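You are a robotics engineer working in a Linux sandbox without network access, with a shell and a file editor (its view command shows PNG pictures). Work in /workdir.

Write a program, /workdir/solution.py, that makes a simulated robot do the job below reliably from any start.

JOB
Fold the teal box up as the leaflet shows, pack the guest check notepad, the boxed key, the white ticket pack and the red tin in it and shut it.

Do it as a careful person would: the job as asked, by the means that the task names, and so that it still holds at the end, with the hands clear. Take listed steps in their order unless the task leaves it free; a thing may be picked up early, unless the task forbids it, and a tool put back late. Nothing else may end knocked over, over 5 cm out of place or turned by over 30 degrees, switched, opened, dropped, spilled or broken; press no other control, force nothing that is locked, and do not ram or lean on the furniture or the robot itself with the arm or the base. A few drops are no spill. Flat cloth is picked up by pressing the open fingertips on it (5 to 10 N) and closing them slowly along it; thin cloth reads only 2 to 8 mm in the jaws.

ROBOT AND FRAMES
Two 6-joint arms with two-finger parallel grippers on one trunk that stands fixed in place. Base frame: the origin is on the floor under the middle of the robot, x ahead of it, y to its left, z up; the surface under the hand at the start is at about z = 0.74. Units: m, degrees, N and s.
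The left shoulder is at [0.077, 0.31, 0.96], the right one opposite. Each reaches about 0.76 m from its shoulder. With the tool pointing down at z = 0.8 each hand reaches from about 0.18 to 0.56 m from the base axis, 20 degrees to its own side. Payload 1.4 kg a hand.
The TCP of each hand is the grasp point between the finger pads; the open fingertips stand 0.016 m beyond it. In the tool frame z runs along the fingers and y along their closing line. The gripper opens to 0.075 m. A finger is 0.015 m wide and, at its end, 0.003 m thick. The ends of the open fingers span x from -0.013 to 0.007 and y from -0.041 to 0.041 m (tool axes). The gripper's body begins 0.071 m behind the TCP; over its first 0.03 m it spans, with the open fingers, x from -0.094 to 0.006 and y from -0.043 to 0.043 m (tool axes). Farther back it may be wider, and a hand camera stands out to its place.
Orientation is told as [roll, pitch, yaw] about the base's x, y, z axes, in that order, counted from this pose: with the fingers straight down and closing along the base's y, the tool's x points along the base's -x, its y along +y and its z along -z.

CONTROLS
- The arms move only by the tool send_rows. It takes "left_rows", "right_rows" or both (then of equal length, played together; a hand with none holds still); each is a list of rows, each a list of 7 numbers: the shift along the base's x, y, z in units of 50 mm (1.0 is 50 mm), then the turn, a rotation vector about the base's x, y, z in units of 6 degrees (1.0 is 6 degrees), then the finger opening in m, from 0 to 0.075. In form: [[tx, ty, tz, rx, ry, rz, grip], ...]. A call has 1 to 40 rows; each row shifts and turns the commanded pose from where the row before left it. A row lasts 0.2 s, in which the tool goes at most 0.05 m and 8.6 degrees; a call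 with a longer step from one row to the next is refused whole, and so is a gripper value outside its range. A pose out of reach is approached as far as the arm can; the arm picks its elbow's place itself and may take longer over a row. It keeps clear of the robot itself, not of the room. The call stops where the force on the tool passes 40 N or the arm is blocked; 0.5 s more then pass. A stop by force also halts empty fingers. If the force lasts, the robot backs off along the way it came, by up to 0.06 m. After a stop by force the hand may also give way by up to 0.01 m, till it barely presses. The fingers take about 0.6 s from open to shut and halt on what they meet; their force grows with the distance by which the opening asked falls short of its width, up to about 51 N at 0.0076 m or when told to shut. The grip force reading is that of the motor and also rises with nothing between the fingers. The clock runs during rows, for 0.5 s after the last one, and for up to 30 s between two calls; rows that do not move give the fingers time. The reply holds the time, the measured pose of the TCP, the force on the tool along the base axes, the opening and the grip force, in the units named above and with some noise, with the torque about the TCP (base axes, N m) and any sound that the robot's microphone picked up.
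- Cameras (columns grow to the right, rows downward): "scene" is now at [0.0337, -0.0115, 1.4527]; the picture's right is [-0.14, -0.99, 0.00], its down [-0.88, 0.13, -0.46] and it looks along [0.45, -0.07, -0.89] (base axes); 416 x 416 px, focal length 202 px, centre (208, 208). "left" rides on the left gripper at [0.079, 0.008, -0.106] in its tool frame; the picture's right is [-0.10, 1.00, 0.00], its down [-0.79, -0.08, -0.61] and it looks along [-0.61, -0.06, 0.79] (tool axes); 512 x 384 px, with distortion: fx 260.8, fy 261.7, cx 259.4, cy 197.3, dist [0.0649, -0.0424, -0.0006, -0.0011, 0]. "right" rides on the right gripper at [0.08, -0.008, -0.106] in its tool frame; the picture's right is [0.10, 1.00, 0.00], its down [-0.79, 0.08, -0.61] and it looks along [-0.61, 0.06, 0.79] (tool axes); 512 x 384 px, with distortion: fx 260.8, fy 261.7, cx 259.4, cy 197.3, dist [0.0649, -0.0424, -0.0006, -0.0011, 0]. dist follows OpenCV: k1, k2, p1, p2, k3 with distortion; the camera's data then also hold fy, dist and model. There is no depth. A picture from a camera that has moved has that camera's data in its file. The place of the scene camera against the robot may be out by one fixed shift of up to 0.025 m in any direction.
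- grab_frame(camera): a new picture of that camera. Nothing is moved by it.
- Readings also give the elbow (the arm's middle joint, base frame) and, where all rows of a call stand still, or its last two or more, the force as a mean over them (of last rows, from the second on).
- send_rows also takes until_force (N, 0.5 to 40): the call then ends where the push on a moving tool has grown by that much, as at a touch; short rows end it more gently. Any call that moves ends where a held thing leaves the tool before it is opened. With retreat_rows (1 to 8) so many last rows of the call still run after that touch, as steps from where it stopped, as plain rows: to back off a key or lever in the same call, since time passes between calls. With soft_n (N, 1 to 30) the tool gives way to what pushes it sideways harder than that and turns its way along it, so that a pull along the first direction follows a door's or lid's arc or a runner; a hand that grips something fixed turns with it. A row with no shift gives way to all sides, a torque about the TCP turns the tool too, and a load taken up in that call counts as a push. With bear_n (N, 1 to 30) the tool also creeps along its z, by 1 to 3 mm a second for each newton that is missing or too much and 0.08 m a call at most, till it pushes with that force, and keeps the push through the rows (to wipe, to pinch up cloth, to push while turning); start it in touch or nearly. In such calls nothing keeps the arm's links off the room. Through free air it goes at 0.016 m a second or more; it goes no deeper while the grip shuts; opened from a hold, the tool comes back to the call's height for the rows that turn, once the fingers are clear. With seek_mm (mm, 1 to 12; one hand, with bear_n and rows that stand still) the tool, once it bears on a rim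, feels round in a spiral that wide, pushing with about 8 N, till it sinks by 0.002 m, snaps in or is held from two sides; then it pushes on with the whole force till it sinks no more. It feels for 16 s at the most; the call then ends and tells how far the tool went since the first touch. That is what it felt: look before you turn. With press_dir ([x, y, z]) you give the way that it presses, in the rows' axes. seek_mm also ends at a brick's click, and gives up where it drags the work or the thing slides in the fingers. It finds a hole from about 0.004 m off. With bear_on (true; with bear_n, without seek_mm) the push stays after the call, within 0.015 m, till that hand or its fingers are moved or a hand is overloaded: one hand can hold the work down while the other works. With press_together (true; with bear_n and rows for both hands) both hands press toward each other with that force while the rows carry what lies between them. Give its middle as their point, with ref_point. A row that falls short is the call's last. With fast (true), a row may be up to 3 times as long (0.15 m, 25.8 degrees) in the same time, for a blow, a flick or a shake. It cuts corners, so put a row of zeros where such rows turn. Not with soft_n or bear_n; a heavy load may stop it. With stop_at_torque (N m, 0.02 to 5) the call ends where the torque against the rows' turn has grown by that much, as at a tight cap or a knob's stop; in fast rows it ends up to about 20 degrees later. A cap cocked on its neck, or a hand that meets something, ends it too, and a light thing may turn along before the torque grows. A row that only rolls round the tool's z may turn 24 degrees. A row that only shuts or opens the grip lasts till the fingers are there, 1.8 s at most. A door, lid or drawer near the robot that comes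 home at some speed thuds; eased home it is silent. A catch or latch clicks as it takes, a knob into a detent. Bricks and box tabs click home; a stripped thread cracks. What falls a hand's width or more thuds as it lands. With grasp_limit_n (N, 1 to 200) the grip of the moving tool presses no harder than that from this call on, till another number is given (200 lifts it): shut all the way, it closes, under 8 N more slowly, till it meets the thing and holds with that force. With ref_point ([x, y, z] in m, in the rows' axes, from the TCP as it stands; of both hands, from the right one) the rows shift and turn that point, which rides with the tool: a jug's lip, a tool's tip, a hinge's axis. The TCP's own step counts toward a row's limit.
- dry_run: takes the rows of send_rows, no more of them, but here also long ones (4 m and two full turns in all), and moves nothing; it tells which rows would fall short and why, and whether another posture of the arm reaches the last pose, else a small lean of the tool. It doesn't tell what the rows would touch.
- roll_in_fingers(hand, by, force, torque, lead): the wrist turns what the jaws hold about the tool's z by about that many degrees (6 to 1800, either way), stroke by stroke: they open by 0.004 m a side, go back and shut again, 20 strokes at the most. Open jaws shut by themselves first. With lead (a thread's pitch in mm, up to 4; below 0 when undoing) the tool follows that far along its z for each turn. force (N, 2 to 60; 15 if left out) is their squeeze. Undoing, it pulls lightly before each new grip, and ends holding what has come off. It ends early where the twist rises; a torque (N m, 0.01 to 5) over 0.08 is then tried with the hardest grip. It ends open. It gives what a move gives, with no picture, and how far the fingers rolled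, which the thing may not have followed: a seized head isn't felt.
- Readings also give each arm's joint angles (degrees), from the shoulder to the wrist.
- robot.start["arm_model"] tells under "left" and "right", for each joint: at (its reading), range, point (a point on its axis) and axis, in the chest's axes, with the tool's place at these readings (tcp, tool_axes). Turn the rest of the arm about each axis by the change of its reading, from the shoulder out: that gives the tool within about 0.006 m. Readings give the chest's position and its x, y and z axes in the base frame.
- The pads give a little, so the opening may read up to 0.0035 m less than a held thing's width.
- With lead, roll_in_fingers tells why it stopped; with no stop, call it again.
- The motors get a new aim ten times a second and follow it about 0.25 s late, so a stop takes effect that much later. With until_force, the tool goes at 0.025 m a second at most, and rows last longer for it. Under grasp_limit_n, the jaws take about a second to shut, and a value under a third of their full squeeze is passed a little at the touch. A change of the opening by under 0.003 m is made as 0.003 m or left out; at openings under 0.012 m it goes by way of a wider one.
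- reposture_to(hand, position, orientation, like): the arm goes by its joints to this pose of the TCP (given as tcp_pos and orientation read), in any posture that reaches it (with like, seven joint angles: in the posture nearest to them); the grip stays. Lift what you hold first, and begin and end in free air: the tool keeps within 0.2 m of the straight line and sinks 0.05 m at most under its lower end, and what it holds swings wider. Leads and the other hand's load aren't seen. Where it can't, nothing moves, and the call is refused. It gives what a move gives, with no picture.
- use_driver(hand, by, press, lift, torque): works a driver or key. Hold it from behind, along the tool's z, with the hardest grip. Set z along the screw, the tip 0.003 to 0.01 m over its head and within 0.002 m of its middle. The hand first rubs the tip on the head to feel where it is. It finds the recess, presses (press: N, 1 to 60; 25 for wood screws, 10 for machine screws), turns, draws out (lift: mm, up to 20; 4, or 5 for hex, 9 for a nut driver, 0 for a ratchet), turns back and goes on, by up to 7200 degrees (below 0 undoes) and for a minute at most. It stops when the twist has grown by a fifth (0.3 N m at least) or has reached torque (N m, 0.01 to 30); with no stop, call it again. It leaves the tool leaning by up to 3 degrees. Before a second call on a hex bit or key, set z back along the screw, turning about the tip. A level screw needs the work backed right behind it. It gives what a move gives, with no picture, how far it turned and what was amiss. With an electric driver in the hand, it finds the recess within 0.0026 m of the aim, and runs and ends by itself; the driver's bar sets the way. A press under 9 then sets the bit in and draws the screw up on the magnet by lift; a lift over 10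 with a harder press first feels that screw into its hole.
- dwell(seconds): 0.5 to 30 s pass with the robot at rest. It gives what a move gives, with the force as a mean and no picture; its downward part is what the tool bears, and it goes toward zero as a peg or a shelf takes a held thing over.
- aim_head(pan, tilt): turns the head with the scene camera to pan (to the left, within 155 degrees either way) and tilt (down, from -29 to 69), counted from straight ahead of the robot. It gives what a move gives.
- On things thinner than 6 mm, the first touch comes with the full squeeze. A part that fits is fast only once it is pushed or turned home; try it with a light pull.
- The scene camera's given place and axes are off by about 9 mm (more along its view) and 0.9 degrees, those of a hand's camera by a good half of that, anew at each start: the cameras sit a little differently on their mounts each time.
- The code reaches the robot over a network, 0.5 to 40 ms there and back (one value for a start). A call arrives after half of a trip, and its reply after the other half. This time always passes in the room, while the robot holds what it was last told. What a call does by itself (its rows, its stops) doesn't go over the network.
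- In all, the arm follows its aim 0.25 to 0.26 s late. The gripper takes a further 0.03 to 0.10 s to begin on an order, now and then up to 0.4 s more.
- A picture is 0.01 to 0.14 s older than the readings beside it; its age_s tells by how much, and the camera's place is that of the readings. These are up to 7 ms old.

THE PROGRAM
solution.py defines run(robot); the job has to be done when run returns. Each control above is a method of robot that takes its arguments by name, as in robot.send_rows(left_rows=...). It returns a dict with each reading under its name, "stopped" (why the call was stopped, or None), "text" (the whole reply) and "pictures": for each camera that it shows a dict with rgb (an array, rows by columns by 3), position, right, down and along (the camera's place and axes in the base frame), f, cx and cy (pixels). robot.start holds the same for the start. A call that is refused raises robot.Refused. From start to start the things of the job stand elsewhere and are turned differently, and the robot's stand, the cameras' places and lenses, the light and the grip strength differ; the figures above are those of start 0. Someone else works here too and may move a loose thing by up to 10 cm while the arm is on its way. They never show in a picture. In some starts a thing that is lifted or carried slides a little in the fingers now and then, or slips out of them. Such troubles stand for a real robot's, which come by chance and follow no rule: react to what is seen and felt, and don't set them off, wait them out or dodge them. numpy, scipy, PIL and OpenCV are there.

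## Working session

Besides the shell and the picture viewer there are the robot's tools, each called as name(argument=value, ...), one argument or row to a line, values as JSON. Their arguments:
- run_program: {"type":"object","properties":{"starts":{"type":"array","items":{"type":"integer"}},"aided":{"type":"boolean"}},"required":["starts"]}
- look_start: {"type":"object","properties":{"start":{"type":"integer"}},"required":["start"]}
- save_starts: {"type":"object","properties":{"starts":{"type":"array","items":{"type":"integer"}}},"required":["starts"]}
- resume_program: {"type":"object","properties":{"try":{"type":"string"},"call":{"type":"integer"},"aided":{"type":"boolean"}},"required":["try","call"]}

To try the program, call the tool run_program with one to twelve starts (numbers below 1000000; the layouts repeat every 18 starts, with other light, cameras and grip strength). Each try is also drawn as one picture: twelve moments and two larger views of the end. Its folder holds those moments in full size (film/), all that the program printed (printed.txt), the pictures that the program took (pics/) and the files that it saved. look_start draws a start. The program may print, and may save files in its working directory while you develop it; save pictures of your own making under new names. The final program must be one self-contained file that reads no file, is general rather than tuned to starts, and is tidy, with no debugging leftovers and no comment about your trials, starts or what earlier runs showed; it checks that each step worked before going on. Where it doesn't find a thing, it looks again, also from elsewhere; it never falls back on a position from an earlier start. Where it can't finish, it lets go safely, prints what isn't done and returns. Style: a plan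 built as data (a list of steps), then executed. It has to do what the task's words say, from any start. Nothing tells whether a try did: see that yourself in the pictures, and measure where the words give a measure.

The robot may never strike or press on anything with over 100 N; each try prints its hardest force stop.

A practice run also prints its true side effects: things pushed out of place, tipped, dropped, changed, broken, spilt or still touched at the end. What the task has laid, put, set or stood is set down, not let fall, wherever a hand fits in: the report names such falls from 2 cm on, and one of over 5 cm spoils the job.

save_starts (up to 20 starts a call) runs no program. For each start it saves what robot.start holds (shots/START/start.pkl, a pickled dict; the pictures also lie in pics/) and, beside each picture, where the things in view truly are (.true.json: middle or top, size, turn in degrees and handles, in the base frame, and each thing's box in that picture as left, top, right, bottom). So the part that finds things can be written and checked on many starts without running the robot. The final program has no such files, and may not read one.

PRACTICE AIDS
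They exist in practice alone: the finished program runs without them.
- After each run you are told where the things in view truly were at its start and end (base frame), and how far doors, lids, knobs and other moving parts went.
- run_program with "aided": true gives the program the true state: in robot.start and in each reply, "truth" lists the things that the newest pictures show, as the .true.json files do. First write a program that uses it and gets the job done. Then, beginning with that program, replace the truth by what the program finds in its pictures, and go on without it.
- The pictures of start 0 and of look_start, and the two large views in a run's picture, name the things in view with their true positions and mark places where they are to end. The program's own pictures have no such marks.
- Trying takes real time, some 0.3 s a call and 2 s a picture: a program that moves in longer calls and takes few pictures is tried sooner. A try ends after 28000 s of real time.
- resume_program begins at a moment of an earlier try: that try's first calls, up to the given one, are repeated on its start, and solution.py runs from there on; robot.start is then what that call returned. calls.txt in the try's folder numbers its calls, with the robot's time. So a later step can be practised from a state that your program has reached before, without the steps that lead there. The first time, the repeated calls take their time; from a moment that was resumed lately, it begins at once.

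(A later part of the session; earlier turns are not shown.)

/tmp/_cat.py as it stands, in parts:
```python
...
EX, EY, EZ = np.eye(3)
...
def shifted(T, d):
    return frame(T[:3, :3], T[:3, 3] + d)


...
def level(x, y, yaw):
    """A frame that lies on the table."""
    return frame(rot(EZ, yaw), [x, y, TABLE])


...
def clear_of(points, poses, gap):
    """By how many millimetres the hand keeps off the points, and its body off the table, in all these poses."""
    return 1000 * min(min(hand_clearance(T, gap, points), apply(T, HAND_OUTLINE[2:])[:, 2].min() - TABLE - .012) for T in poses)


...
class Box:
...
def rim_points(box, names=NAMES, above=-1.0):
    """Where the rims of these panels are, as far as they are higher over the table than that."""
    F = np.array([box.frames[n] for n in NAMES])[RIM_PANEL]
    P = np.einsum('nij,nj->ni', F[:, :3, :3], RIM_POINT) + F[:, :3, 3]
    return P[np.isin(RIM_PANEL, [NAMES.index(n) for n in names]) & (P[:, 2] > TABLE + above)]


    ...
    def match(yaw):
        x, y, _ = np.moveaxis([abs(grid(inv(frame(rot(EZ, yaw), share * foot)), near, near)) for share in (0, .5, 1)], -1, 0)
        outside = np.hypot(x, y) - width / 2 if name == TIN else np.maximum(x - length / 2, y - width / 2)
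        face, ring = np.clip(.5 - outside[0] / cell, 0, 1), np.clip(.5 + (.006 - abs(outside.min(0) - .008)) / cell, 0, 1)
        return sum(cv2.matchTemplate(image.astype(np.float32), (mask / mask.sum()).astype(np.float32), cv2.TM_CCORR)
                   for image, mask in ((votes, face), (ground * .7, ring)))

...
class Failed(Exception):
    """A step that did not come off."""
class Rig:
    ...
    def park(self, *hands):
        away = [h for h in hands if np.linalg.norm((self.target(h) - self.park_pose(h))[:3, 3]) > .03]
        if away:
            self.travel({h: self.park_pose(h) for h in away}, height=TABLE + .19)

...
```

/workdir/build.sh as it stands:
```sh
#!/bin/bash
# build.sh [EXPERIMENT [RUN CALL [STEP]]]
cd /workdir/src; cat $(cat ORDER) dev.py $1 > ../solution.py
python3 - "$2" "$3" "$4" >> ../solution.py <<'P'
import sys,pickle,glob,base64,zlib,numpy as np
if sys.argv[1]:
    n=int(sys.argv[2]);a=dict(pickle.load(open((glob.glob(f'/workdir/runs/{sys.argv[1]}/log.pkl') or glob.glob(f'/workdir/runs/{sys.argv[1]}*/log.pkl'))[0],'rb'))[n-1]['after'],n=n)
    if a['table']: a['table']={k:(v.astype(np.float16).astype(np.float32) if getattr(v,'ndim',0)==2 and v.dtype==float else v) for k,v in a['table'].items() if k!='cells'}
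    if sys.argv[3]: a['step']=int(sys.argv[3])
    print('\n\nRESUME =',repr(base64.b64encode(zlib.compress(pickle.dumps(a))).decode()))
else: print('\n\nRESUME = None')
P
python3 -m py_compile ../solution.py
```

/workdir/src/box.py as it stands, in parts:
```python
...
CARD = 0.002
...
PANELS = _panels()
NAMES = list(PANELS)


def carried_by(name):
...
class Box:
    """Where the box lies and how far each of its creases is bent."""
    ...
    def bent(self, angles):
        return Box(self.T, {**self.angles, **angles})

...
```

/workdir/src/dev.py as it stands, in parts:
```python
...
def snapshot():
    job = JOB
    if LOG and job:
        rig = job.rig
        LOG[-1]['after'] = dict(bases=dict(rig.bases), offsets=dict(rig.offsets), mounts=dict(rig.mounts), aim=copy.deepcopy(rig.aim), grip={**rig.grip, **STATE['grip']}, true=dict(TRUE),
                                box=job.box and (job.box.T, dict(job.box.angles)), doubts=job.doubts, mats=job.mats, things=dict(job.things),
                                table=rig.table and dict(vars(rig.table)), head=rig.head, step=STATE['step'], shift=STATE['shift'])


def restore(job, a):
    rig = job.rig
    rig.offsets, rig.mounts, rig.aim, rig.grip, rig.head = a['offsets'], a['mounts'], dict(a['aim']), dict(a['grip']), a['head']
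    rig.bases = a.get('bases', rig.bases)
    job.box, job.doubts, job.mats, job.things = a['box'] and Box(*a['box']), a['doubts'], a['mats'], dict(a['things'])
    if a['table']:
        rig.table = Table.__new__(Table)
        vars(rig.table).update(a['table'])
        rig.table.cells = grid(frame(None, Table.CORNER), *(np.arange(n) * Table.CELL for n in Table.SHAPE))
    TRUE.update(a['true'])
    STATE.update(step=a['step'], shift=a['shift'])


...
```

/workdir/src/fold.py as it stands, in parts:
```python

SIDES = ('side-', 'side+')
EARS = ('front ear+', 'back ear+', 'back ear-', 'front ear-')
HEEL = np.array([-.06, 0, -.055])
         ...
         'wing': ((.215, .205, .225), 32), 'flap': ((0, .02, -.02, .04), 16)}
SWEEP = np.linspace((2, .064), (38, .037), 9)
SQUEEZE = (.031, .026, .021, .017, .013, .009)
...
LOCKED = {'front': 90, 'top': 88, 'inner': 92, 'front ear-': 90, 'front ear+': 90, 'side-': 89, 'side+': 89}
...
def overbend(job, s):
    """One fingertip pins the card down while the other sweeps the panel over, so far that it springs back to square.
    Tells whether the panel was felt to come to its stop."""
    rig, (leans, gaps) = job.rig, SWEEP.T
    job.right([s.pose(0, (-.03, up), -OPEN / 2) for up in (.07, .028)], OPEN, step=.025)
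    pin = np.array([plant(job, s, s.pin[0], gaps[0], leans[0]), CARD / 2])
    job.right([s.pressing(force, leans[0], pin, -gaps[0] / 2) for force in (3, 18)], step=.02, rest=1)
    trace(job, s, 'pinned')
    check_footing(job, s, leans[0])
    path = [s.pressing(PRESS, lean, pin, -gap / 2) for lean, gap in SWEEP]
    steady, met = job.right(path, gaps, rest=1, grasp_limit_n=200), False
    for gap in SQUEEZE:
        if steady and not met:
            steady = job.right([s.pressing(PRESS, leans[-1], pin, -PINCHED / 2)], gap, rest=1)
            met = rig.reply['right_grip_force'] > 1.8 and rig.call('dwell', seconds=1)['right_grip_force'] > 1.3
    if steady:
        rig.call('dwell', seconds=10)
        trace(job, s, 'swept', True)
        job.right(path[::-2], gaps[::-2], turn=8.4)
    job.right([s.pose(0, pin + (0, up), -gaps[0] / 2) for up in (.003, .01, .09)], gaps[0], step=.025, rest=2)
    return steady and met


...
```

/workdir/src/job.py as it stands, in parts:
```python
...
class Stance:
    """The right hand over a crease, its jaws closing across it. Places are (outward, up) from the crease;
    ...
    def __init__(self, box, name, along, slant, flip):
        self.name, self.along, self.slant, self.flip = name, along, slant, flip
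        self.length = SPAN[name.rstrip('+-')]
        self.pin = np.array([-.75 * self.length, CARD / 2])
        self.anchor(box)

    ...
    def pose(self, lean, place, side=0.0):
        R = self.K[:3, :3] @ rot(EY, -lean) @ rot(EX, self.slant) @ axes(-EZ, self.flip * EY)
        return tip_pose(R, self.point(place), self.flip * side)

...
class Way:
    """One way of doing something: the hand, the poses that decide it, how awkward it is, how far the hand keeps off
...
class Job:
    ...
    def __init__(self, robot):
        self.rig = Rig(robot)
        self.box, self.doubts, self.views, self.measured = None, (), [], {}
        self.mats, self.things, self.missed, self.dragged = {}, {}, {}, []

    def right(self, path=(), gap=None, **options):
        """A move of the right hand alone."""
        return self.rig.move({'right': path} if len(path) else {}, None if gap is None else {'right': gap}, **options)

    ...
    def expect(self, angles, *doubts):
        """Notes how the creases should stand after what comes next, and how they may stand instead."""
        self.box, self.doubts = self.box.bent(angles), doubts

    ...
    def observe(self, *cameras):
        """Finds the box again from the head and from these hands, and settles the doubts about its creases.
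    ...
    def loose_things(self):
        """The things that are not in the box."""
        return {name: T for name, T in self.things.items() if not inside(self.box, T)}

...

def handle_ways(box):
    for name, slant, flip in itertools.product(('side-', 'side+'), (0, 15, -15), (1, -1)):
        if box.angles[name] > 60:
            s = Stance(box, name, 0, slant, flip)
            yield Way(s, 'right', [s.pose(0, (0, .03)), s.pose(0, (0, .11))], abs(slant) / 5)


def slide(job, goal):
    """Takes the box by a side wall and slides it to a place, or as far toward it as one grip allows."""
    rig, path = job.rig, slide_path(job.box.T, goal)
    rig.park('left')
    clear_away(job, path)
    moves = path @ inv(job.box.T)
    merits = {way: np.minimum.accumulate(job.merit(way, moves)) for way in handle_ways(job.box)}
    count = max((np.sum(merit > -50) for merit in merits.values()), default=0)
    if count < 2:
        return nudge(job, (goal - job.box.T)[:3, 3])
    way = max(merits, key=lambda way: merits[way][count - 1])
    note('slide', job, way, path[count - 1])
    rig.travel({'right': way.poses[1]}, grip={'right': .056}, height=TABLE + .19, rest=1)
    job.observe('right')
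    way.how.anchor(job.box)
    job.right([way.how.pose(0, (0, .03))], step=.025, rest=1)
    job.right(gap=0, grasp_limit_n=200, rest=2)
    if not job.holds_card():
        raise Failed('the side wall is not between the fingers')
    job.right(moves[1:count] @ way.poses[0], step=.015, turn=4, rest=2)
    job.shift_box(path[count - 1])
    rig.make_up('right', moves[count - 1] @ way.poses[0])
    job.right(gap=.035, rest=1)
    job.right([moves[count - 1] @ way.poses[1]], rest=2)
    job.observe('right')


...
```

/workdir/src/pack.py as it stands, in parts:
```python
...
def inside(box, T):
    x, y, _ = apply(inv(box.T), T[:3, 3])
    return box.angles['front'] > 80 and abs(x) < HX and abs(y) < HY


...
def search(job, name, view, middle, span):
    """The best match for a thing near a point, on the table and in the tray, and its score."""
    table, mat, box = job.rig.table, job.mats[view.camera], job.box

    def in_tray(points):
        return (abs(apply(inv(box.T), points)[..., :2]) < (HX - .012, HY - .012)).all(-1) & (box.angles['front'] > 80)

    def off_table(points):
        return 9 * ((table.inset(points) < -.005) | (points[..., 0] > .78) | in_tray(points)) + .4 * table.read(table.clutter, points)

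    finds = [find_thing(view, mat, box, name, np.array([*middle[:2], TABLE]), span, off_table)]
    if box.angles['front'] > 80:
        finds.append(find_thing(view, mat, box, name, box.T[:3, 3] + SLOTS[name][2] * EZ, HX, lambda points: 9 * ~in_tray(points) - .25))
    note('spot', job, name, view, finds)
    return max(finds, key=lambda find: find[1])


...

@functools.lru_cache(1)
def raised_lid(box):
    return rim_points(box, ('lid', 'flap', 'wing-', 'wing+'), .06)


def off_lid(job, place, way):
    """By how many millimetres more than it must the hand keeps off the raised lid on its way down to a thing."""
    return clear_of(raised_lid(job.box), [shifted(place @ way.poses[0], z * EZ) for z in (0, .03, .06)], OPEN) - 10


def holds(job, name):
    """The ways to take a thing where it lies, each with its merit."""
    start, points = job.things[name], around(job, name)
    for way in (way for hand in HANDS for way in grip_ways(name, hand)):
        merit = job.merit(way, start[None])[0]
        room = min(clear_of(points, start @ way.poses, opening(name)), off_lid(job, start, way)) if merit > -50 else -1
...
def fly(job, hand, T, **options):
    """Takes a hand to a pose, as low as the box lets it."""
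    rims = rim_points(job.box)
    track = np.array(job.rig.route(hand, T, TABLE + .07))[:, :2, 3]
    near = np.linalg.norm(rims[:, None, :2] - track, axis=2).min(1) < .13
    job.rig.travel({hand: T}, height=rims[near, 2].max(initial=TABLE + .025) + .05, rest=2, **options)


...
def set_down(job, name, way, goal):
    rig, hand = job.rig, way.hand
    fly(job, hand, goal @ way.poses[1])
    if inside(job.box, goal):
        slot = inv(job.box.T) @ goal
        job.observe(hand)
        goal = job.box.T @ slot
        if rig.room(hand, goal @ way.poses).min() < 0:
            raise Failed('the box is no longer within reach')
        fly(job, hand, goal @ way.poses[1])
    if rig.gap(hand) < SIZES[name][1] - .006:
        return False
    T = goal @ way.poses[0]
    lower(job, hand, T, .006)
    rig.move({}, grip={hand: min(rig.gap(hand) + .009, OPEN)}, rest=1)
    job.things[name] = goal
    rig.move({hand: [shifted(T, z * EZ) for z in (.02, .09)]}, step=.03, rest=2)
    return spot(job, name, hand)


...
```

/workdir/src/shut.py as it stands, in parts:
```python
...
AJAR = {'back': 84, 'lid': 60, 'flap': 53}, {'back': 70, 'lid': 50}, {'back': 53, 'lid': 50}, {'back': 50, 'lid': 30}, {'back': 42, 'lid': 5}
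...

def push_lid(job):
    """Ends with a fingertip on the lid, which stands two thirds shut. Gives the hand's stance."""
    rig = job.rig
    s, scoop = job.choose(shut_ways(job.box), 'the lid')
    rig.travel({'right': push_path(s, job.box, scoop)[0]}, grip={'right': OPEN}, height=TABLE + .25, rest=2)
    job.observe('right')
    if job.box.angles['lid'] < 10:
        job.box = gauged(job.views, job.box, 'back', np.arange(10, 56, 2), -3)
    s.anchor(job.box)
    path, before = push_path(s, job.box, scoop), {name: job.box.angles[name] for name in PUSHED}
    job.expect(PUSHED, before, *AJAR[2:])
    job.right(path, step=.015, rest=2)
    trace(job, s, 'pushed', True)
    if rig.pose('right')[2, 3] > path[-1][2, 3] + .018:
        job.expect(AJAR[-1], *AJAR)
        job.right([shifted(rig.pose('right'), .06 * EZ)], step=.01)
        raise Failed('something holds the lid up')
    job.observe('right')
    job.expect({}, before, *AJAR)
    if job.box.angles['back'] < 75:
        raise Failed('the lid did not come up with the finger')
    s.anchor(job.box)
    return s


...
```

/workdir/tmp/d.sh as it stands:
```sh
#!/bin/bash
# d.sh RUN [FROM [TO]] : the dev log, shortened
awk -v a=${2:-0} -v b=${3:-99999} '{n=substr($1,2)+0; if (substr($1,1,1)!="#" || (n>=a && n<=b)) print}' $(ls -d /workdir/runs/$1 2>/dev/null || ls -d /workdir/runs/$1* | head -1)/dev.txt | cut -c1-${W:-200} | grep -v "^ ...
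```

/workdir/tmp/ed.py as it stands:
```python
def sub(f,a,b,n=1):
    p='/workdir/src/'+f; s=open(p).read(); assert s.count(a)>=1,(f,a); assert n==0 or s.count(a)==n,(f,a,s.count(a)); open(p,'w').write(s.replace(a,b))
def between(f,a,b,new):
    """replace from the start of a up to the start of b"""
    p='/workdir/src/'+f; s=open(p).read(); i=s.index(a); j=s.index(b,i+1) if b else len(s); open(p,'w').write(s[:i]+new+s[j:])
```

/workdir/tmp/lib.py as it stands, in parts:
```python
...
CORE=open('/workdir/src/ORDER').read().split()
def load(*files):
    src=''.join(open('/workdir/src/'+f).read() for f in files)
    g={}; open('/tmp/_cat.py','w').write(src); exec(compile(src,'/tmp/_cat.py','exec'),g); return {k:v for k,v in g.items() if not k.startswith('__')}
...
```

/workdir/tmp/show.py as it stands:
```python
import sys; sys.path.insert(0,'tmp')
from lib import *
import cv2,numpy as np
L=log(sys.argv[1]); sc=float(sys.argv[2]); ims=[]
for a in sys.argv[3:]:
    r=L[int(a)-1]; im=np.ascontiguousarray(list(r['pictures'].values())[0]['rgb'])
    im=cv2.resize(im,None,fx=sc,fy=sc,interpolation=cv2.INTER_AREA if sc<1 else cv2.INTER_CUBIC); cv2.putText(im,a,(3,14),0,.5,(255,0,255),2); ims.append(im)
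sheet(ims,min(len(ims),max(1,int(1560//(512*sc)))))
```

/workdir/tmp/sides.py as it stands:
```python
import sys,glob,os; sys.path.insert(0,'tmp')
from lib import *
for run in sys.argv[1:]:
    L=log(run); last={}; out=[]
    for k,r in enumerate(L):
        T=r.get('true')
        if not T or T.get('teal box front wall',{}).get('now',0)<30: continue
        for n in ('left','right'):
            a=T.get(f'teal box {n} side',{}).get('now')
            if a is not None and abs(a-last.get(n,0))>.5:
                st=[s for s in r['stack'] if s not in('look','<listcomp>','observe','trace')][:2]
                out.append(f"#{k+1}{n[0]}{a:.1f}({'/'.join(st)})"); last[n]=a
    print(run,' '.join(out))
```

```bash
cd /workdir && python3 - <<'E'
import sys; sys.path.insert(0,'tmp')
from ed import *
sub('job.py',"        self.pin = np.array([-.75 * self.length, CARD / 2])\n","")
sub('fold.py',"s.pin[0]","PIN[0]"); sub('fold.py',"s.pin","PIN",0)
sub('fold.py',"SWEEP = np.linspace","PIN = (-.04, CARD / 2)\nSWEEP = np.linspace")
between('job.py',"def handle_ways","def slide(",'''@functools.lru_cache(1)
def raised_lid(box):
    return rim_points(box, ('lid', 'flap', 'wing-', 'wing+'), .06)


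def handle_ways(box, sides=SIDES):
    """A side wall is held leaning out a little: pushed in, it would stay so and be in the way of the lid's wing."""
    for name, slant, flip in itertools.product(sides, (0, 15, -15), (1, -1)):
        if box.angles[name] > 60:
            s = Stance(box, name, 0, slant, flip)
            poses = [s.pose(-2.5, (.001, up)) for up in (.03, .11)]
            yield Way(s, 'right', poses, abs(slant) / 5, clear_of(raised_lid(box), poses, .056))


''')
sub('job.py',"def slide(job, goal):","def slide(job, goal, sides=SIDES):")
sub('job.py',"for way in handle_ways(job.box)}","for way in handle_ways(job.box, sides)}")
sub('job.py',"job.right([way.how.pose(0, (0, .03))], step=.025, rest=1)","job.right([way.how.pose(-2.5, (.001, .03))], step=.025, rest=1)")
sub('fold.py',"SIDES = ('side-', 'side+')\n","")
sub('box.py',"NAMES = list(PANELS)\n","NAMES = list(PANELS)\nSIDES = ('side-', 'side+')\n")
between('pack.py',"@functools.lru_cache(1)\ndef raised_lid","def off_lid","")
sub('job.py',"self.mats, self.things, self.missed, self.dragged = {}, {}, {}, []","self.mats, self.things, self.missed, self.dragged, self.brought = {}, {}, {}, [], set()")
sub('pack.py','''    """The best match for a thing near a point, on the table and in the tray, and its score."""''','''    """The best match for a thing, and its score: on the table near a point, or in the tray once it has been brought there."""''')
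sub('pack.py',"    if box.angles['front'] > 80:\n        finds.append","    if name in job.brought:\n        finds.append")
sub('pack.py',"""    fly(job, hand, goal @ way.poses[1])
    if inside(job.box, goal):
        slot""","""    fly(job, hand, goal @ way.poses[1])
    if inside(job.box, goal):
        job.brought.add(name)
        slot""")
sub('shut.py',"""path[-1][2, 3] + .018:
        job.expect(AJAR[-1], *AJAR)
        job.right([shifted(rig.pose('right'), .06 * EZ)], step=.01)
        raise Failed('something holds the lid up')
""","""path[-1][2, 3] + .012:
        spread_sides(job)
        raise Failed('a wing caught on a side wall')
""")
sub('shut.py',"def push_lid(job):",'''def spread_sides(job):
    """Lets the lid spring back, and draws both side walls outward to make room for its wings."""
    job.expect({'back': 36, 'lid': 12}, *AJAR)
    job.right([shifted(job.rig.pose('right'), .06 * EZ)], step=.01)
    job.rig.park('right')
    job.observe()
    for name in SIDES:
        slide(job, job.box.T, [name])


def push_lid(job):''')
sub('dev.py',"things=dict(job.things),\n","things=dict(job.things), brought=set(job.brought),\n")
sub('dev.py',"    if a['table']:\n","    job.brought = set(a.get('brought', [n for n in job.things if n not in job.loose_things()]))\n    if a['table']:\n")
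E
cat > tmp/x.py <<'E'
import sys; sys.path.insert(0,'tmp')
from lib import *
G=load(*CORE); globals().update(G)
b=Box(level(.42,-.33,15)).bent({**LOCKED,'back ear-':90,'back ear+':90,'wing-':92,'wing+':92,'flap':61})
for back,lid in ((0,0),(28,0),(36,12),(50,15),(50,30),(53,50),(70,50)):
    print(back,lid,[(w.how.name[-1],w.how.slant,w.how.flip,round(w.room)) for w in handle_ways(b.bent({'back':back,'lid':lid}))][:6])
E
python3 tmp/x.py
```

```text
0 0 [('-', 0, 1, 30), ('-', 0, -1, 30), ('-', 15, 1, 30), ('-', 15, -1, 30), ('-', -15, 1, 30), ('-', -15, -1, 30)]
28 0 [('-', 0, 1, 30), ('-', 0, -1, 30), ('-', 15, 1, 24), ('-', 15, -1, 24), ('-', -15, 1, 30), ('-', -15, -1, 30)]
36 12 [('-', 0, 1, 24), ('-', 0, -1, 26), ('-', 15, 1, 4), ('-', 15, -1, 0), ('-', -15, 1, 30), ('-', -15, -1, 30)]
50 15 [('-', 0, 1, -1), ('-', 0, -1, 2), ('-', 15, 1, -14), ('-', 15, -1, -9), ('-', -15, 1, 22), ('-', -15, -1, 29)]
50 30 [('-', 0, 1, -13), ('-', 0, -1, -18), ('-', 15, 1, -25), ('-', 15, -1, -8), ('-', -15, 1, 7), ('-', -15, -1, 10)]
53 50 [('-', 0, 1, -19), ('-', 0, -1, -19), ('-', 15, 1, -27), ('-', 15, -1, -5), ('-', -15, 1, -13), ('-', -15, -1, -9)]
70 50 [('-', 0, 1, -18), ('-', 0, -1, -13), ('-', 15, 1, -15), ('-', 15, -1, -18), ('-', -15, 1, -19), ('-', -15, -1, -2)]
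```

```bash
cd /workdir && python3 - <<'E'
import sys; sys.path.insert(0,'tmp')
from ed import *
sub('job.py',"""    if count < 2:
        return nudge""","""    if count < 2 and job.brought:
        raise Failed('no hand gets at a side wall')
    if count < 2:
        return nudge""")
E
./build.sh "" 086_start1011 711 17
```

```text
(no output)
```

resume_program(
  try="086_start1011",
  call=711,
  aided=true,
)

```text
start 1011: the program ran to its end; ended at 1466 s after 120 calls; force stops 0; side effects: none; picture: runs/088_start1011/film.png
truly, at the start (base frame, m): teal box middle [0.401, -0.252, 0.741], turned 6.0 degrees; guest check notepad middle [0.553, 0.141, 0.748], turned -83.0 degrees; teal box inside top [0.401, -0.251, 0.742], turned 6.0 degrees; boxed key middle [0.367, 0.183, 0.748], turned -108.0 degrees; white ticket pack middle [0.571, 0.24, 0.748], turned 32.0 degrees; red tin middle [0.51, 0.055, 0.748], turned -13.0 degrees; teal box lid flap middle [0.369, 0.042, 0.741], turned to -0.0 degrees (shut 90.0, open 0.0); teal box left lid wing middle [0.26, -0.062, 0.741], turned to 0.0 degrees (shut 90.0, open 0.0); teal box left back ear middle [0.262, -0.165, 0.741], turned to 0.0 degrees (shut 90.0, open 0.0); teal box lid middle [0.379, -0.052, 0.741], turned to 0.0 degrees (shut 90.0, open 0.0); teal box back wall middle [0.39, -0.15, 0.741], turned to -0.0 degrees (shut 90.0, open 0.0); teal box left side middle [0.273, -0.266, 0.741], turned to 0.0 degrees (shut 90.0, open 0.0); teal box right lid wing middle [0.497, -0.036, 0.741], turned to 0.0 degrees (shut 90.0, open 0.0); teal box right back ear middle [0.517, -0.137, 0.741], turned to 0.0 degrees (shut 90.0, open 0.0); teal box left front ear middle [0.284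, -0.367, 0.741], turned to -0.0 degrees (shut 90.0, open 0.0); teal box front wall middle [0.412, -0.353, 0.741], turned to -0.0 degrees (shut 90.0, open 0.0)
truly, at the end (base frame, m): teal box middle [0.431, -0.34, 0.741], turned 10.0 degrees; guest check notepad middle [0.419, -0.303, 0.75], turned -79.0 degrees; boxed key middle [0.431, -0.36, 0.75], turned 10.0 degrees; white ticket pack middle [0.431, -0.358, 0.766], turned -79.0 degrees; red tin middle [0.422, -0.299, 0.766], turned 142.0 degrees; teal box left lid wing middle [0.336, -0.355, 0.774], turned to 92.3 degrees (shut 90.0, open 0.0); teal box left side middle [0.331, -0.358, 0.769], turned to 89.4 degrees (shut 90.0, open 0.0); teal box wall top middle [0.444, -0.412, 0.796], turned to 87.6 degrees (shut 90.0, open 0.0); short divider middle [0.266, -0.625, 0.755], turned -90.0 degrees; teal box lid middle [0.43, -0.335, 0.795], turned to 92.8 degrees (shut 90.0, open 0.0); short divider middle [0.3, -0.625, 0.755], turned -90.0 degrees; teal box lid flap middle [0.443, -0.406, 0.771], turned to 87.1 degrees (shut 90.0, open 0.0); teal box inner wall middle [0.443, -0.409, 0.769], turned to 91.7 degrees (shut 90.0, open 0.0); teal box front wall middle [0.444, -0.414, 0.769], turned to 89.5 degrees (shut 90.0, open 0.0); long divider middle [0.334, -0.625, 0.755], turned -90.0 degrees; divider rest middle [0.3, -0.625, 0.746], turned -90.0 degrees
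truly, parts that move: teal box lid flap turns from 90 (shut) to 0 (open) degrees: -0 at the start, -0.1 to 106.2 on the way, 87.1 at the end; teal box left lid wing turns from 90 (shut) to 0 (open) degrees: 0 at the start, 0 to 155.7 on the way, 92.3 at the end; teal box left back ear turns from 90 (shut) to 0 (open) degrees: 0 at the start, -10.6 to 152.7 on the way, 90 at the end; teal box lid turns from 90 (shut) to 0 (open) degrees: 0 at the start, -1.2 to 92.8 on the way, 92.8 at the end; teal box back wall turns from 90 (shut) to 0 (open) degrees: -0 at the start, -0.6 to 90.5 on the way, 87.9 at the end; teal box left side turns from 90 (shut) to 0 (open) degrees: 0 at the start, 0 to 143.6 on the way, 89.4 at the end; teal box right lid wing turns from 90 (shut) to 0 (open) degrees: 0 at the start, 0 to 153.8 on the way, 88.1 at the end; teal box right back ear turns from 90 (shut) to 0 (open) degrees: 0 at the start, -7.5 to 151 on the way, 89.6 at the end
731 Trying again: no hand gets at a side wall.
775 Trying again: a wing caught on a side wall.
done 831
```

```bash
cd /workdir && W=190 tmp/d.sh 088_start1011 711 800 | grep -v "tuck"; python3 tmp/sides.py 088_start1011
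```

```text
#711 STEP 17 shut the lid t=1263
#713   see (0.433,-0.335,11) shares [0.72]  err [-2  2  0] back:27>27/0 flap:61>61/0 front ear-:90>90/0 side+:89>91/0 wing+:92>91/0 front ear+:90>90/0 back ear+:91>90/0
#713  choose the lid right front along 0.000 slant 15 flip -1 cost 3.0 room 99 merit 9.0
#716   see right (0.437,-0.337,11) shares [0.78]  err [ 2 -1  0] front ear-:90>90/0 front ear+:90>90/0
#718    front pushed [-58 139  17 144] lean 3.8 gap 75.1 1.3 F [-2  0  4] 0.19 lid:36 front ear-:0 wing+:88 front ear+:0 (0.445,-0.367,12)
#721   see (0.441,-0.369,12) shares [0.82, 0.42, 0.4, 0.42, 0.53, 0.82] [200, 36, 26, 33, 74, 199] err [-2  3  0] back:36>31/90 lid:12>12/12 flap:61>63/62 front ear-:90>90/0 front ear+:90>90
#721  slide right side- along 0.000 slant 0 flip -1 cost 0.0 room 26 (0.441,-0.369,12) -> (0.441,-0.369,12)
#724   see right (0.442,-0.369,12) shares [0.75, 0.42, 0.39, 0.37, 0.5, 0.75] [225, 46, 22, 30, 91, 224] err [-1  2  0] back:36>30/32 lid:12>13/12 flap:61>64/61 front ear+:90>91/0
#731   see right (0.441,-0.370,12) shares [0.76]  err [-2  2  0] front ear+:90>91/0
#731 FAILED no hand gets at a side wall
#735   see (0.439,-0.368,12) shares [0.83]  err [-3  3  0] front ear+:90>90/0
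#736   see (0.440,-0.368,12) shares [0.82]  err [-3  4  0] front ear+:90>89/0
#736  arrange shut (0.440,-0.368,12) worth 4.6 best 12.0 (0.430,-0.340,10) gain 7.1
#736  slide right side- along 0.000 slant 0 flip -1 cost 0.0 room 26 (0.440,-0.368,12) -> (0.430,-0.340,10)
#739   see right (0.441,-0.369,12) shares [0.78]  err [-1  2  0] front ear+:90>91/0
#747   see right (0.428,-0.342,10) shares [0.73]  err [-2  1  0] front ear+:90>91/0
#747  arrange shut (0.428,-0.342,10) worth 11.4 best 12.0 (0.430,-0.340,10) gain 0.6
#747  choose the lid right front along 0.000 slant 15 flip -1 cost 3.0 room 99 merit 9.0
#750   see right (0.429,-0.341,10) shares [0.71]  err [-1  1  0] front ear+:90>91/0
#752    front pushed [-64 139  11 143] lean 2.8 gap 75.1 0.0 F [-3 -2  5] 0.22 lid:36 wing+:87 front ear+:0 (0.437,-0.364,10)
#755   see (0.433,-0.372,10) shares [0.8, 0.47, 0.4, 0.45, 0.55, 0.8] [197, 46, 31, 39, 77, 197] err [-3  2  0] back:36>33/90 lid:12>14/36 flap:61>65/62 front ear+:90>90/0
#755  slide right side- along 0.000 slant 0 flip -1 cost 0.0 room 26 (0.433,-0.372,10) -> (0.433,-0.372,10)
#758   see right (0.434,-0.372,10) shares [0.75, 0.42, 0.41, 0.38, 0.51, 0.74] [224, 39, 23, 31, 90, 221] err [-1  2  0] back:36>32/34 lid:12>14/14 flap:61>65/62 front ear+:90>91/0
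#765   see right (0.433,-0.374,10) shares [0.74]  err [-1  1  0] front ear+:90>91/0
#765  slide right side+ along 0.000 slant 0 flip -1 cost 0.0 room 24 (0.433,-0.374,10) -> (0.433,-0.374,10)
#768   see right (0.434,-0.371,10) shares [0.63]  err [1 3 0] front ear+:90>89/0
#775   see right (0.433,-0.373,10) shares [0.66]  err [-1  2  0] 
#775 FAILED a wing caught on a side wall
#779   see (0.432,-0.373,10) shares [0.8]  err [-2  1  0] 
#780   see (0.432,-0.373,10) shares [0.81]  err [-2  1  0] 
#780  arrange shut (0.432,-0.373,10) worth 2.4 best 12.0 (0.430,-0.340,10) gain 9.4
#780  slide right side- along 0.000 slant 0 flip 1 cost 0.0 room 24 (0.432,-0.373,10) -> (0.430,-0.340,10)
#783   see right (0.432,-0.372,10) shares [0.69]  err [-2  2  0] 
#792   see right (0.430,-0.342,10) shares [0.6]  err [-1  3  0] 
#792  arrange shut (0.430,-0.342,10) worth 11.4 best 12.0 (0.430,-0.340,10) gain 0.6
#792  choose the lid right front along 0.000 slant 15 flip -1 cost 3.0 room 99 merit 9.0
#795   see right (0.433,-0.346,10) shares [0.63]  err [ 1 -1  0] 
#797    front pushed [-52 126  23 132] lean 4.9 gap 75.1 0.1 F [ 0 -1  1] 0.01 wing+:87 (0.432,-0.345,10)
#799   see right (0.432,-0.345,10) shares [0.73, 0.16, 0.14, 0.12, 0.17] [101, -59, -33, -66, -53] err [0 0 0] back:88>91/90 lid:57>56/55
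#799  choose the back wall left  cost 0.3 room 99 merit 10.4
088_start1011 #713l89.6(shut/carry_out) #715r91.0(push_lid/shut) #730l89.0(slide/spread_sides) #774r89.0(slide/spread_sides)
```

```bash
cd /workdir && python3 - <<'E'
import sys; sys.path.insert(0,'tmp')
from ed import *
between('shut.py',"def spread_sides","def push_lid",'''def spread_sides(job):
    """Lets the lid spring back, and draws both side walls outward to make room for its wings."""
    place = job.box.T
    job.expect({'back': 36, 'lid': 12}, *AJAR)
    job.right([shifted(job.rig.pose('right'), .06 * EZ)], step=.01)
    job.rig.park('right')
    job.observe()
    for name in SIDES:
        slide(job, place, [name])


''')
E
cat > tmp/moved.py <<'E'
import glob,re,sys,numpy as np
for f in sorted(sum((glob.glob(f'runs/{a}*/dev.txt') for a in sys.argv[1:]),[])):
    known={}; box=None; moving=False
    for l in open(f):
        m=re.match(r'#(\d+)\s+spot (.*?) (scene|left|right) (.*)',l)
        if m:
            finds=[(float(s),np.array([float(x),float(y)])) for x,y,_,s in re.findall(r'\(([-\d.]+),([-\d.]+),([-\d]+)\) ([-\d.]+)',m[4].split('true')[0])]
            s,p=max(finds,key=lambda a:a[0])
            if s>.9:
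                if m[2] in known and np.linalg.norm(p-known[m[2]])>.018: print(f.split('/')[1],m[1],m[2],m[3],known[m[2]],'->',p,s)
                known[m[2]]=p
        m=re.match(r'#(\d+)\s+carry (.*?) (left|right) .*-> \(([-\d.]+),([-\d.]+)',l)
        if m: known['next']=(m[2],np.array([float(m[4]),float(m[5])])); known['n']=2
        elif ' spot ' in l and known.get('n'):
            known['n']-=1
            if known['n']==1: known[known['next'][0]]=known['next'][1]
        m=re.match(r'#(\d+)\s+choose the (guest check notepad|boxed key|white ticket pack|red tin)',l)
        if m: known.pop(m[2],None); known['n']=0; known['drag']=m[2]
        elif ' spot ' in l and known.get('drag'): known.pop(known.pop('drag'),None)
E
python3 tmp/moved.py 07 08 | head -40
```

```text
071_start23 666 guest check notepad scene [0.39  0.065] -> [0.525 0.141] 1.49
071_start30 693 boxed key scene [0.26  0.065] -> [0.544 0.061] 1.5
071_start33 652 guest check notepad right [ 0.411 -0.269] -> [0.333 0.114] 1.48
071_start33 703 white ticket pack scene [0.285 0.09 ] -> [0.614 0.144] 1.33
071_start33 714 white ticket pack scene [0.285 0.09 ] -> [0.579 0.16 ] 1.38
071_start33 716 white ticket pack left [0.579 0.16 ] -> [0.648 0.023] 1.05
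071_start33 718 white ticket pack scene [0.31  0.115] -> [0.579 0.16 ] 1.38
071_start33 746 white ticket pack right [ 0.44  -0.317] -> [ 0.385 -0.286] 0.93
074_start27 603 guest check notepad right [ 0.427 -0.284] -> [ 0.415 -0.266] 1.61
074_start27 686 white ticket pack right [ 0.466 -0.303] -> [0.411 0.066] 1.5
074_start27 707 white ticket pack right [ 0.463 -0.307] -> [0.411 0.063] 1.49
074_start27 728 white ticket pack right [ 0.463 -0.307] -> [0.41  0.064] 1.49
074_start27 749 white ticket pack right [ 0.463 -0.307] -> [0.408 0.064] 1.46
074_start33 658 white ticket pack scene [0.285 0.09 ] -> [0.614 0.144] 1.31
074_start33 686 white ticket pack right [ 0.435 -0.303] -> [ 0.386 -0.272] 0.94
075_start27 587 guest check notepad right [ 0.565 -0.11 ] -> [ 0.583 -0.092] 1.43
075_start27 614 guest check notepad right [ 0.426 -0.285] -> [ 0.401 -0.262] 1.37
075_start39 642 boxed key right [0.361 0.182] -> [0.381 0.218] 0.98
075_start39 644 boxed key scene [ 0.419 -0.358] -> [0.361 0.184] 1.63
075_start52 559 boxed key scene [ 0.376 -0.417] -> [0.33 0.16] 1.39
075_start52 592 white ticket pack right [0.317 0.071] -> [0.366 0.104] 1.09
075_start52 594 white ticket pack scene [ 0.375 -0.416] -> [0.386 0.117] 1.69
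075_start52 793 red tin left [0.29  0.065] -> [0.282 0.087] 1.51
077_start42 624 white ticket pack left [0.627 0.138] -> [0.608 0.136] 0.98
077_start45 628 guest check notepad left [0.556 0.132] -> [0.579 0.049] 1.62
077_start45 630 guest check notepad scene [0.515 0.065] -> [0.589 0.039] 1.52
077_start45 739 guest check notepad right [ 0.434 -0.327] -> [ 0.421 -0.304] 1.54
077_start46 642 guest check notepad right [ 0.391 -0.312] -> [ 0.412 -0.3  ] 1.22
078_start59 679 white ticket pack right [0.481 0.161] -> [0.49  0.184] 1.06
078_start61 697 boxed key scene [ 0.433 -0.384] -> [0.334 0.041] 1.33
078_start63 868 guest check notepad scene [ 0.477 -0.268] -> [0.417 0.066] 1.35
079_start48 657 white ticket pack scene [ 0.405 -0.378] -> [0.399 0.135] 1.69
082_start1002 575 guest check notepad right [0.325 0.043] -> [0.27 0.07] 1.5
082_start1002 577 guest check notepad scene [ 0.406 -0.307] -> [0.279 0.071] 1.5
082_start1002 618 white ticket pack scene [ 0.43  -0.357] -> [0.4   0.133] 1.63
082_start1004 561 guest check notepad scene [ 0.415 -0.307] -> [0.37  0.111] 1.48
082_start1006 625 white ticket pack right [0.315 0.063] -> [0.288 0.14 ] 1.3
082_start1006 627 white ticket pack scene [ 0.432 -0.363] -> [0.288 0.136] 1.69
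082_start1007 573 boxed key scene [ 0.444 -0.342] -> [0.355 0.076] 1.64
086_start1005 647 white ticket pack left [0.608 0.15 ] -> [ 0.42  -0.281] 1.56
```

```bash
cd /workdir && W=150 tmp/d.sh 082_start1004 552 570; echo; W=150 tmp/d.sh 082_start1007 564 580; echo; W=150 tmp/d.sh 082_start1002 610 625; echo; W=190 tmp/d.sh 086_start1016 318 420 | grep -v "heel"
```

```text
#554   see right (0.430,-0.334,25) shares [0.55, 0.54] [90, 96] back:27>27
#554 STEP 12 lay the box ready t=952
#554  arrange lay_ready (0.430,-0.334,25) worth 8.7 best 11.1 (0.365,-0.380,0) gain 1.3
#554 STEP 13 pack the guest check notepad t=952
#556   see (0.429,-0.337,25) shares [0.63]  
#557   spot guest check notepad scene (0.378,0.164,72) 1.54 (0.447,-0.397,114) 0.01 
#557  carry guest check notepad right 30 cost 6.0 room 99 merit 6.0 (0.378,0.164,72) -> (0.415,-0.307,25)
#559   spot guest check notepad right (0.364,0.115,68) 0.88 (0.428,-0.383,-8) 0.25 
#561   spot guest check notepad scene (0.370,0.111,70) 1.48 (0.519,-0.364,114) -0.10 
#562   see (0.429,-0.337,25) shares [0.65]  
#562  carry guest check notepad right 20 cost 4.0 room 99 merit 8.0 (0.370,0.111,70) -> (0.415,-0.307,25)
#564   spot guest check notepad right (0.364,0.114,70) 1.49 (0.428,-0.383,-8) 0.25 

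#566   spot guest check notepad right (0.433,-0.248,114) 0.37 (0.420,-0.288,24) 1.33 
#566 STEP 14 pack the boxed key t=998
#568   see (0.434,-0.320,24) shares [0.75]  
#569   spot boxed key scene (0.318,0.166,116) 1.64 (0.480,-0.356,24) -0.29 
#569  carry boxed key right 30 cost 6.0 room 99 merit 6.0 (0.318,0.166,116) -> (0.444,-0.342,24)
#571   spot boxed key right (0.246,0.182,84) 0.61 (0.438,-0.312,-8) 0.25 
#573   spot boxed key scene (0.355,0.076,116) 1.64 (0.474,-0.354,40) -0.28 
#574   see (0.434,-0.320,24) shares [0.72]  
#574  carry boxed key right 0 cost 0.0 room 99 merit 10.2 (0.355,0.076,116) -> (0.444,-0.343,24)
#576   spot boxed key right (0.355,0.079,116) 1.50 (0.438,-0.312,-8) 0.25 

#611   spot boxed key right (0.530,-0.216,36) 0.26 (0.424,-0.357,24) 1.27 
#611 STEP 15 pack the white ticket pack t=1057
#613   see (0.420,-0.334,24) shares [0.58]  
#614   spot white ticket pack scene (0.400,0.133,170) 1.63 (0.346,-0.313,110) -0.04 
#614  carry white ticket pack right -20 cost 5.0 room 99 merit 2.6 (0.400,0.133,170) -> (0.430,-0.357,24)
#616   spot white ticket pack right (0.394,0.130,170) 0.67 (0.418,-0.375,-8) 0.25 
#618   spot white ticket pack scene (0.400,0.133,170) 1.63 (0.346,-0.313,110) -0.04 
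#619   see (0.420,-0.334,24) shares [0.58]  
#619  carry white ticket pack right -20 cost 5.0 room 99 merit 2.6 (0.400,0.133,170) -> (0.430,-0.357,24)
#621   spot white ticket pack right (0.394,0.130,170) 0.69 (0.418,-0.375,-8) 0.25 

#319   see right (0.388,-0.356,1) shares [0.87]  
#326   see right (0.384,-0.358,-15) shares [0.85]  
#326  arrange fold_front (0.384,-0.358,-15) worth 12.0 best 12.0 (0.385,-0.360,-15) gain -0.0
#326  choose the lid left  cost 1.0 room 99 merit 11.0
#329  choose the inner wall right inner along 0.000 slant 0 flip -1 cost 0.0 room 24 merit 12.0
#332   see right (0.387,-0.359,-15) shares [0.72]  
#337    inner climbed [ 0 33  1 33] lean -0.2 gap 1.0 56.6 F [ 1 -1  0] 0.05 
#339    front raised [-23  76 -22  77] lean 54.7 gap 1.0 57.1 F [3 0 1] -0.06 
#344   see right (0.387,-0.360,-15) shares [0.76, 0.71, 0.68] [217, 168, 155] front:50>47
#344  choose the front wall right front along -0.025 slant 0 flip -1 cost 0.0 room 99 merit 9.7
#347    front up [-18  77  19  52] lean -34.8 gap 45.0 0.0 F [ 1 -1 -1] 0.00 
#354   ! stop ['roll_inner', 'fold_front', 'carry_out'] stopped in row 2 (right hand): the held thing left the tool; the commanded pose is now the measured one []
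#357    front rolled [-4 11  1 11] lean 0.0 gap 5.2 56.8 F [0 0 4] -0.04 
#367   heard click, click
#373   see right (0.384,-0.360,-15) shares [0.76, 0.76, 0.75] [141, 154, 152] front:90>52 top:88>22 inner:92>68
#373 FAILED the inner wall did not click home
#380   see (0.383,-0.358,-15) shares [0.74]  
#380  choose the lid left  cost 1.0 room 99 merit 11.0
#383  choose the front wall right front along -0.025 slant 0 flip -1 cost 0.0 room 99 merit 10.5
#386    front up [-19  75  18  49] lean -34.9 gap 45.0 0.1 F [1 1 0] -0.05 
#394    front rolled [-4  7  2  7] lean 0.2 gap 5.5 56.7 F [-1  0  2] -0.10 
```

```bash
cd /workdir && W=190 tmp/d.sh 086_start1016 357 460 | grep -v "planted\|pry" | head -40; python3 tmp/show.py 086_start1016 .75 372 373 380 379
```

```text
#357    front rolled [-4 11  1 11] lean 0.0 gap 5.2 56.8 F [0 0 4] -0.04 
#359    front heel 0 [-16  30   4  29] lean -4.1 gap 20.3 0.7 F [-1  0  1] 0.04 
#360    front heel 12 [-16  25   5  23] lean -4.1 gap 20.4 0.8 F [-2 -1 15] -0.08 
#361    front heel 25 [-20  21   1  19] lean -5.2 gap 20.7 2.0 F [ 2 -4 25] -0.30 
#362    front heel 0 [-15  24   5  24] lean -1.3 gap 20.5 0.3 F [-1  1  3] -0.03 
#365    front heel 8 [-4 24  2 24] lean -0.2 gap 6.2 6.5 F [ 1  3 10] -0.06 
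#366    front heel 15 [-5 22  2 22] lean -0.3 gap 6.4 7.1 F [ 0  1 16] -0.05 
#367   heard click, click
#367    front heel 28 [-4 19  2 19] lean -0.3 gap 6.4 7.8 F [ 0  0 28] -0.07 
#368    front heel 30 [-7 19 -1 19] lean -0.7 gap 6.5 7.2 F [ 4 -2 28] -0.16 
#373   see right (0.384,-0.360,-15) shares [0.76, 0.76, 0.75] [141, 154, 152] front:90>52 top:88>22 inner:92>68
#373 FAILED the inner wall did not click home
#380   see (0.383,-0.358,-15) shares [0.74]  
#380  choose the lid left  cost 1.0 room 99 merit 11.0
#383  choose the front wall right front along -0.025 slant 0 flip -1 cost 0.0 room 99 merit 10.5
#386    front up [-19  75  18  49] lean -34.9 gap 45.0 0.1 F [1 1 0] -0.05 
#394    front rolled [-4  7  2  7] lean 0.2 gap 5.5 56.7 F [-1  0  2] -0.10 
#396    front heel 0 [-11  30  10  29] lean -3.1 gap 20.4 0.0 F [-1 -5  0] -0.00 
#397    front heel 12 [-11  24   9  22] lean -3.3 gap 20.5 0.6 F [ 0 -3 15] -0.02 
#398    front heel 25 [-15  22   5  21] lean -4.2 gap 20.2 0.1 F [ 6 -4 27] 0.02 
#399    front heel 0 [-11  25   9  25] lean -0.3 gap 20.4 0.0 F [-1  0  2] -0.01 
#402    front heel 8 [-4 24  3 24] lean 0.0 gap 6.4 6.2 F [ 0  2 10] 0.01 
#403    front heel 15 [-4 23  2 23] lean 0.0 gap 6.4 7.0 F [ 0 -1 17] -0.05 
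#404    front heel 28 [-4 22  3 22] lean -0.1 gap 6.4 7.0 F [ 0 -2 28] -0.07 
#405    front heel 30 [-7 21  0 21] lean -0.7 gap 6.5 7.0 F [ 5 -2 29] -0.11 
#408    front heel 12 [-11  23   9  22] lean -2.8 gap 19.8 0.1 F [ 0 -3 13] -0.05 
#409    front heel 28 [-14  21   5  20] lean -3.6 gap 19.2 0.0 F [ 5 -5 29] 0.02 
#410    front heel 0 [-10  25   9  25] lean -0.2 gap 19.6 0.0 F [ 0 -1  1] -0.01 
#413    front heel 8 [-4 25  2 25] lean -0.3 gap 6.4 6.5 F [ 0  1 10] -0.01 
#414    front heel 15 [-4 23  2 23] lean -0.3 gap 6.4 6.8 F [ 1  0 16] -0.02 
#415    front heel 28 [-4 22  2 22] lean -0.3 gap 6.4 6.7 F [ 1 -1 28] -0.08 
#416    front heel 30 [-7 20 -1 20] lean -0.9 gap 6.5 7.6 F [ 4 -1 30] -0.16 
#419    front heel 12 [-12  24   8  23] lean -2.6 gap 19.8 0.1 F [ 0 -2 14] -0.07 
#420    front heel 30 [-15  19   5  18] lean -3.5 gap 19.2 0.0 F [ 5 -7 30] -0.05 
#421    front heel 0 [-11  25   9  25] lean -0.6 gap 19.8 0.0 F [-1 -1  2] 0.01 
#424    front heel 8 [-5 24  1 24] lean -0.3 gap 6.1 19.2 F [-1  1 10] 0.00 
#425    front heel 15 [-4 23  2 23] lean -0.4 gap 6.1 19.3 F [ 1  1 17] 0.00 
#426    front heel 28 [-4 22  2 22] lean -0.4 gap 6.1 18.9 F [ 0  1 28] -0.07 
#427    front heel 30 [-7 21  0 21] lean -0.9 gap 6.1 19.1 F [ 4 -2 29] -0.16 
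#432   see right (0.385,-0.359,-15) shares [0.74, 0.74, 0.74, 0.69, 0.79] [156, 156, 155, 148, 197] front:52>90 top:22>86 inner:68>90 side-:89>89 front ear-:90>85 side+:89>93 front ear+:90>9Traceback (most recent call last):
  File "/workdir/tmp/show.py", line 6, in <module>
    r=L[int(a)-1]; im=np.ascontiguousarray(list(r['pictures'].values())[0]['rgb'])
                                                ~^^^^^^^^^^^^
KeyError: 'pictures'
```

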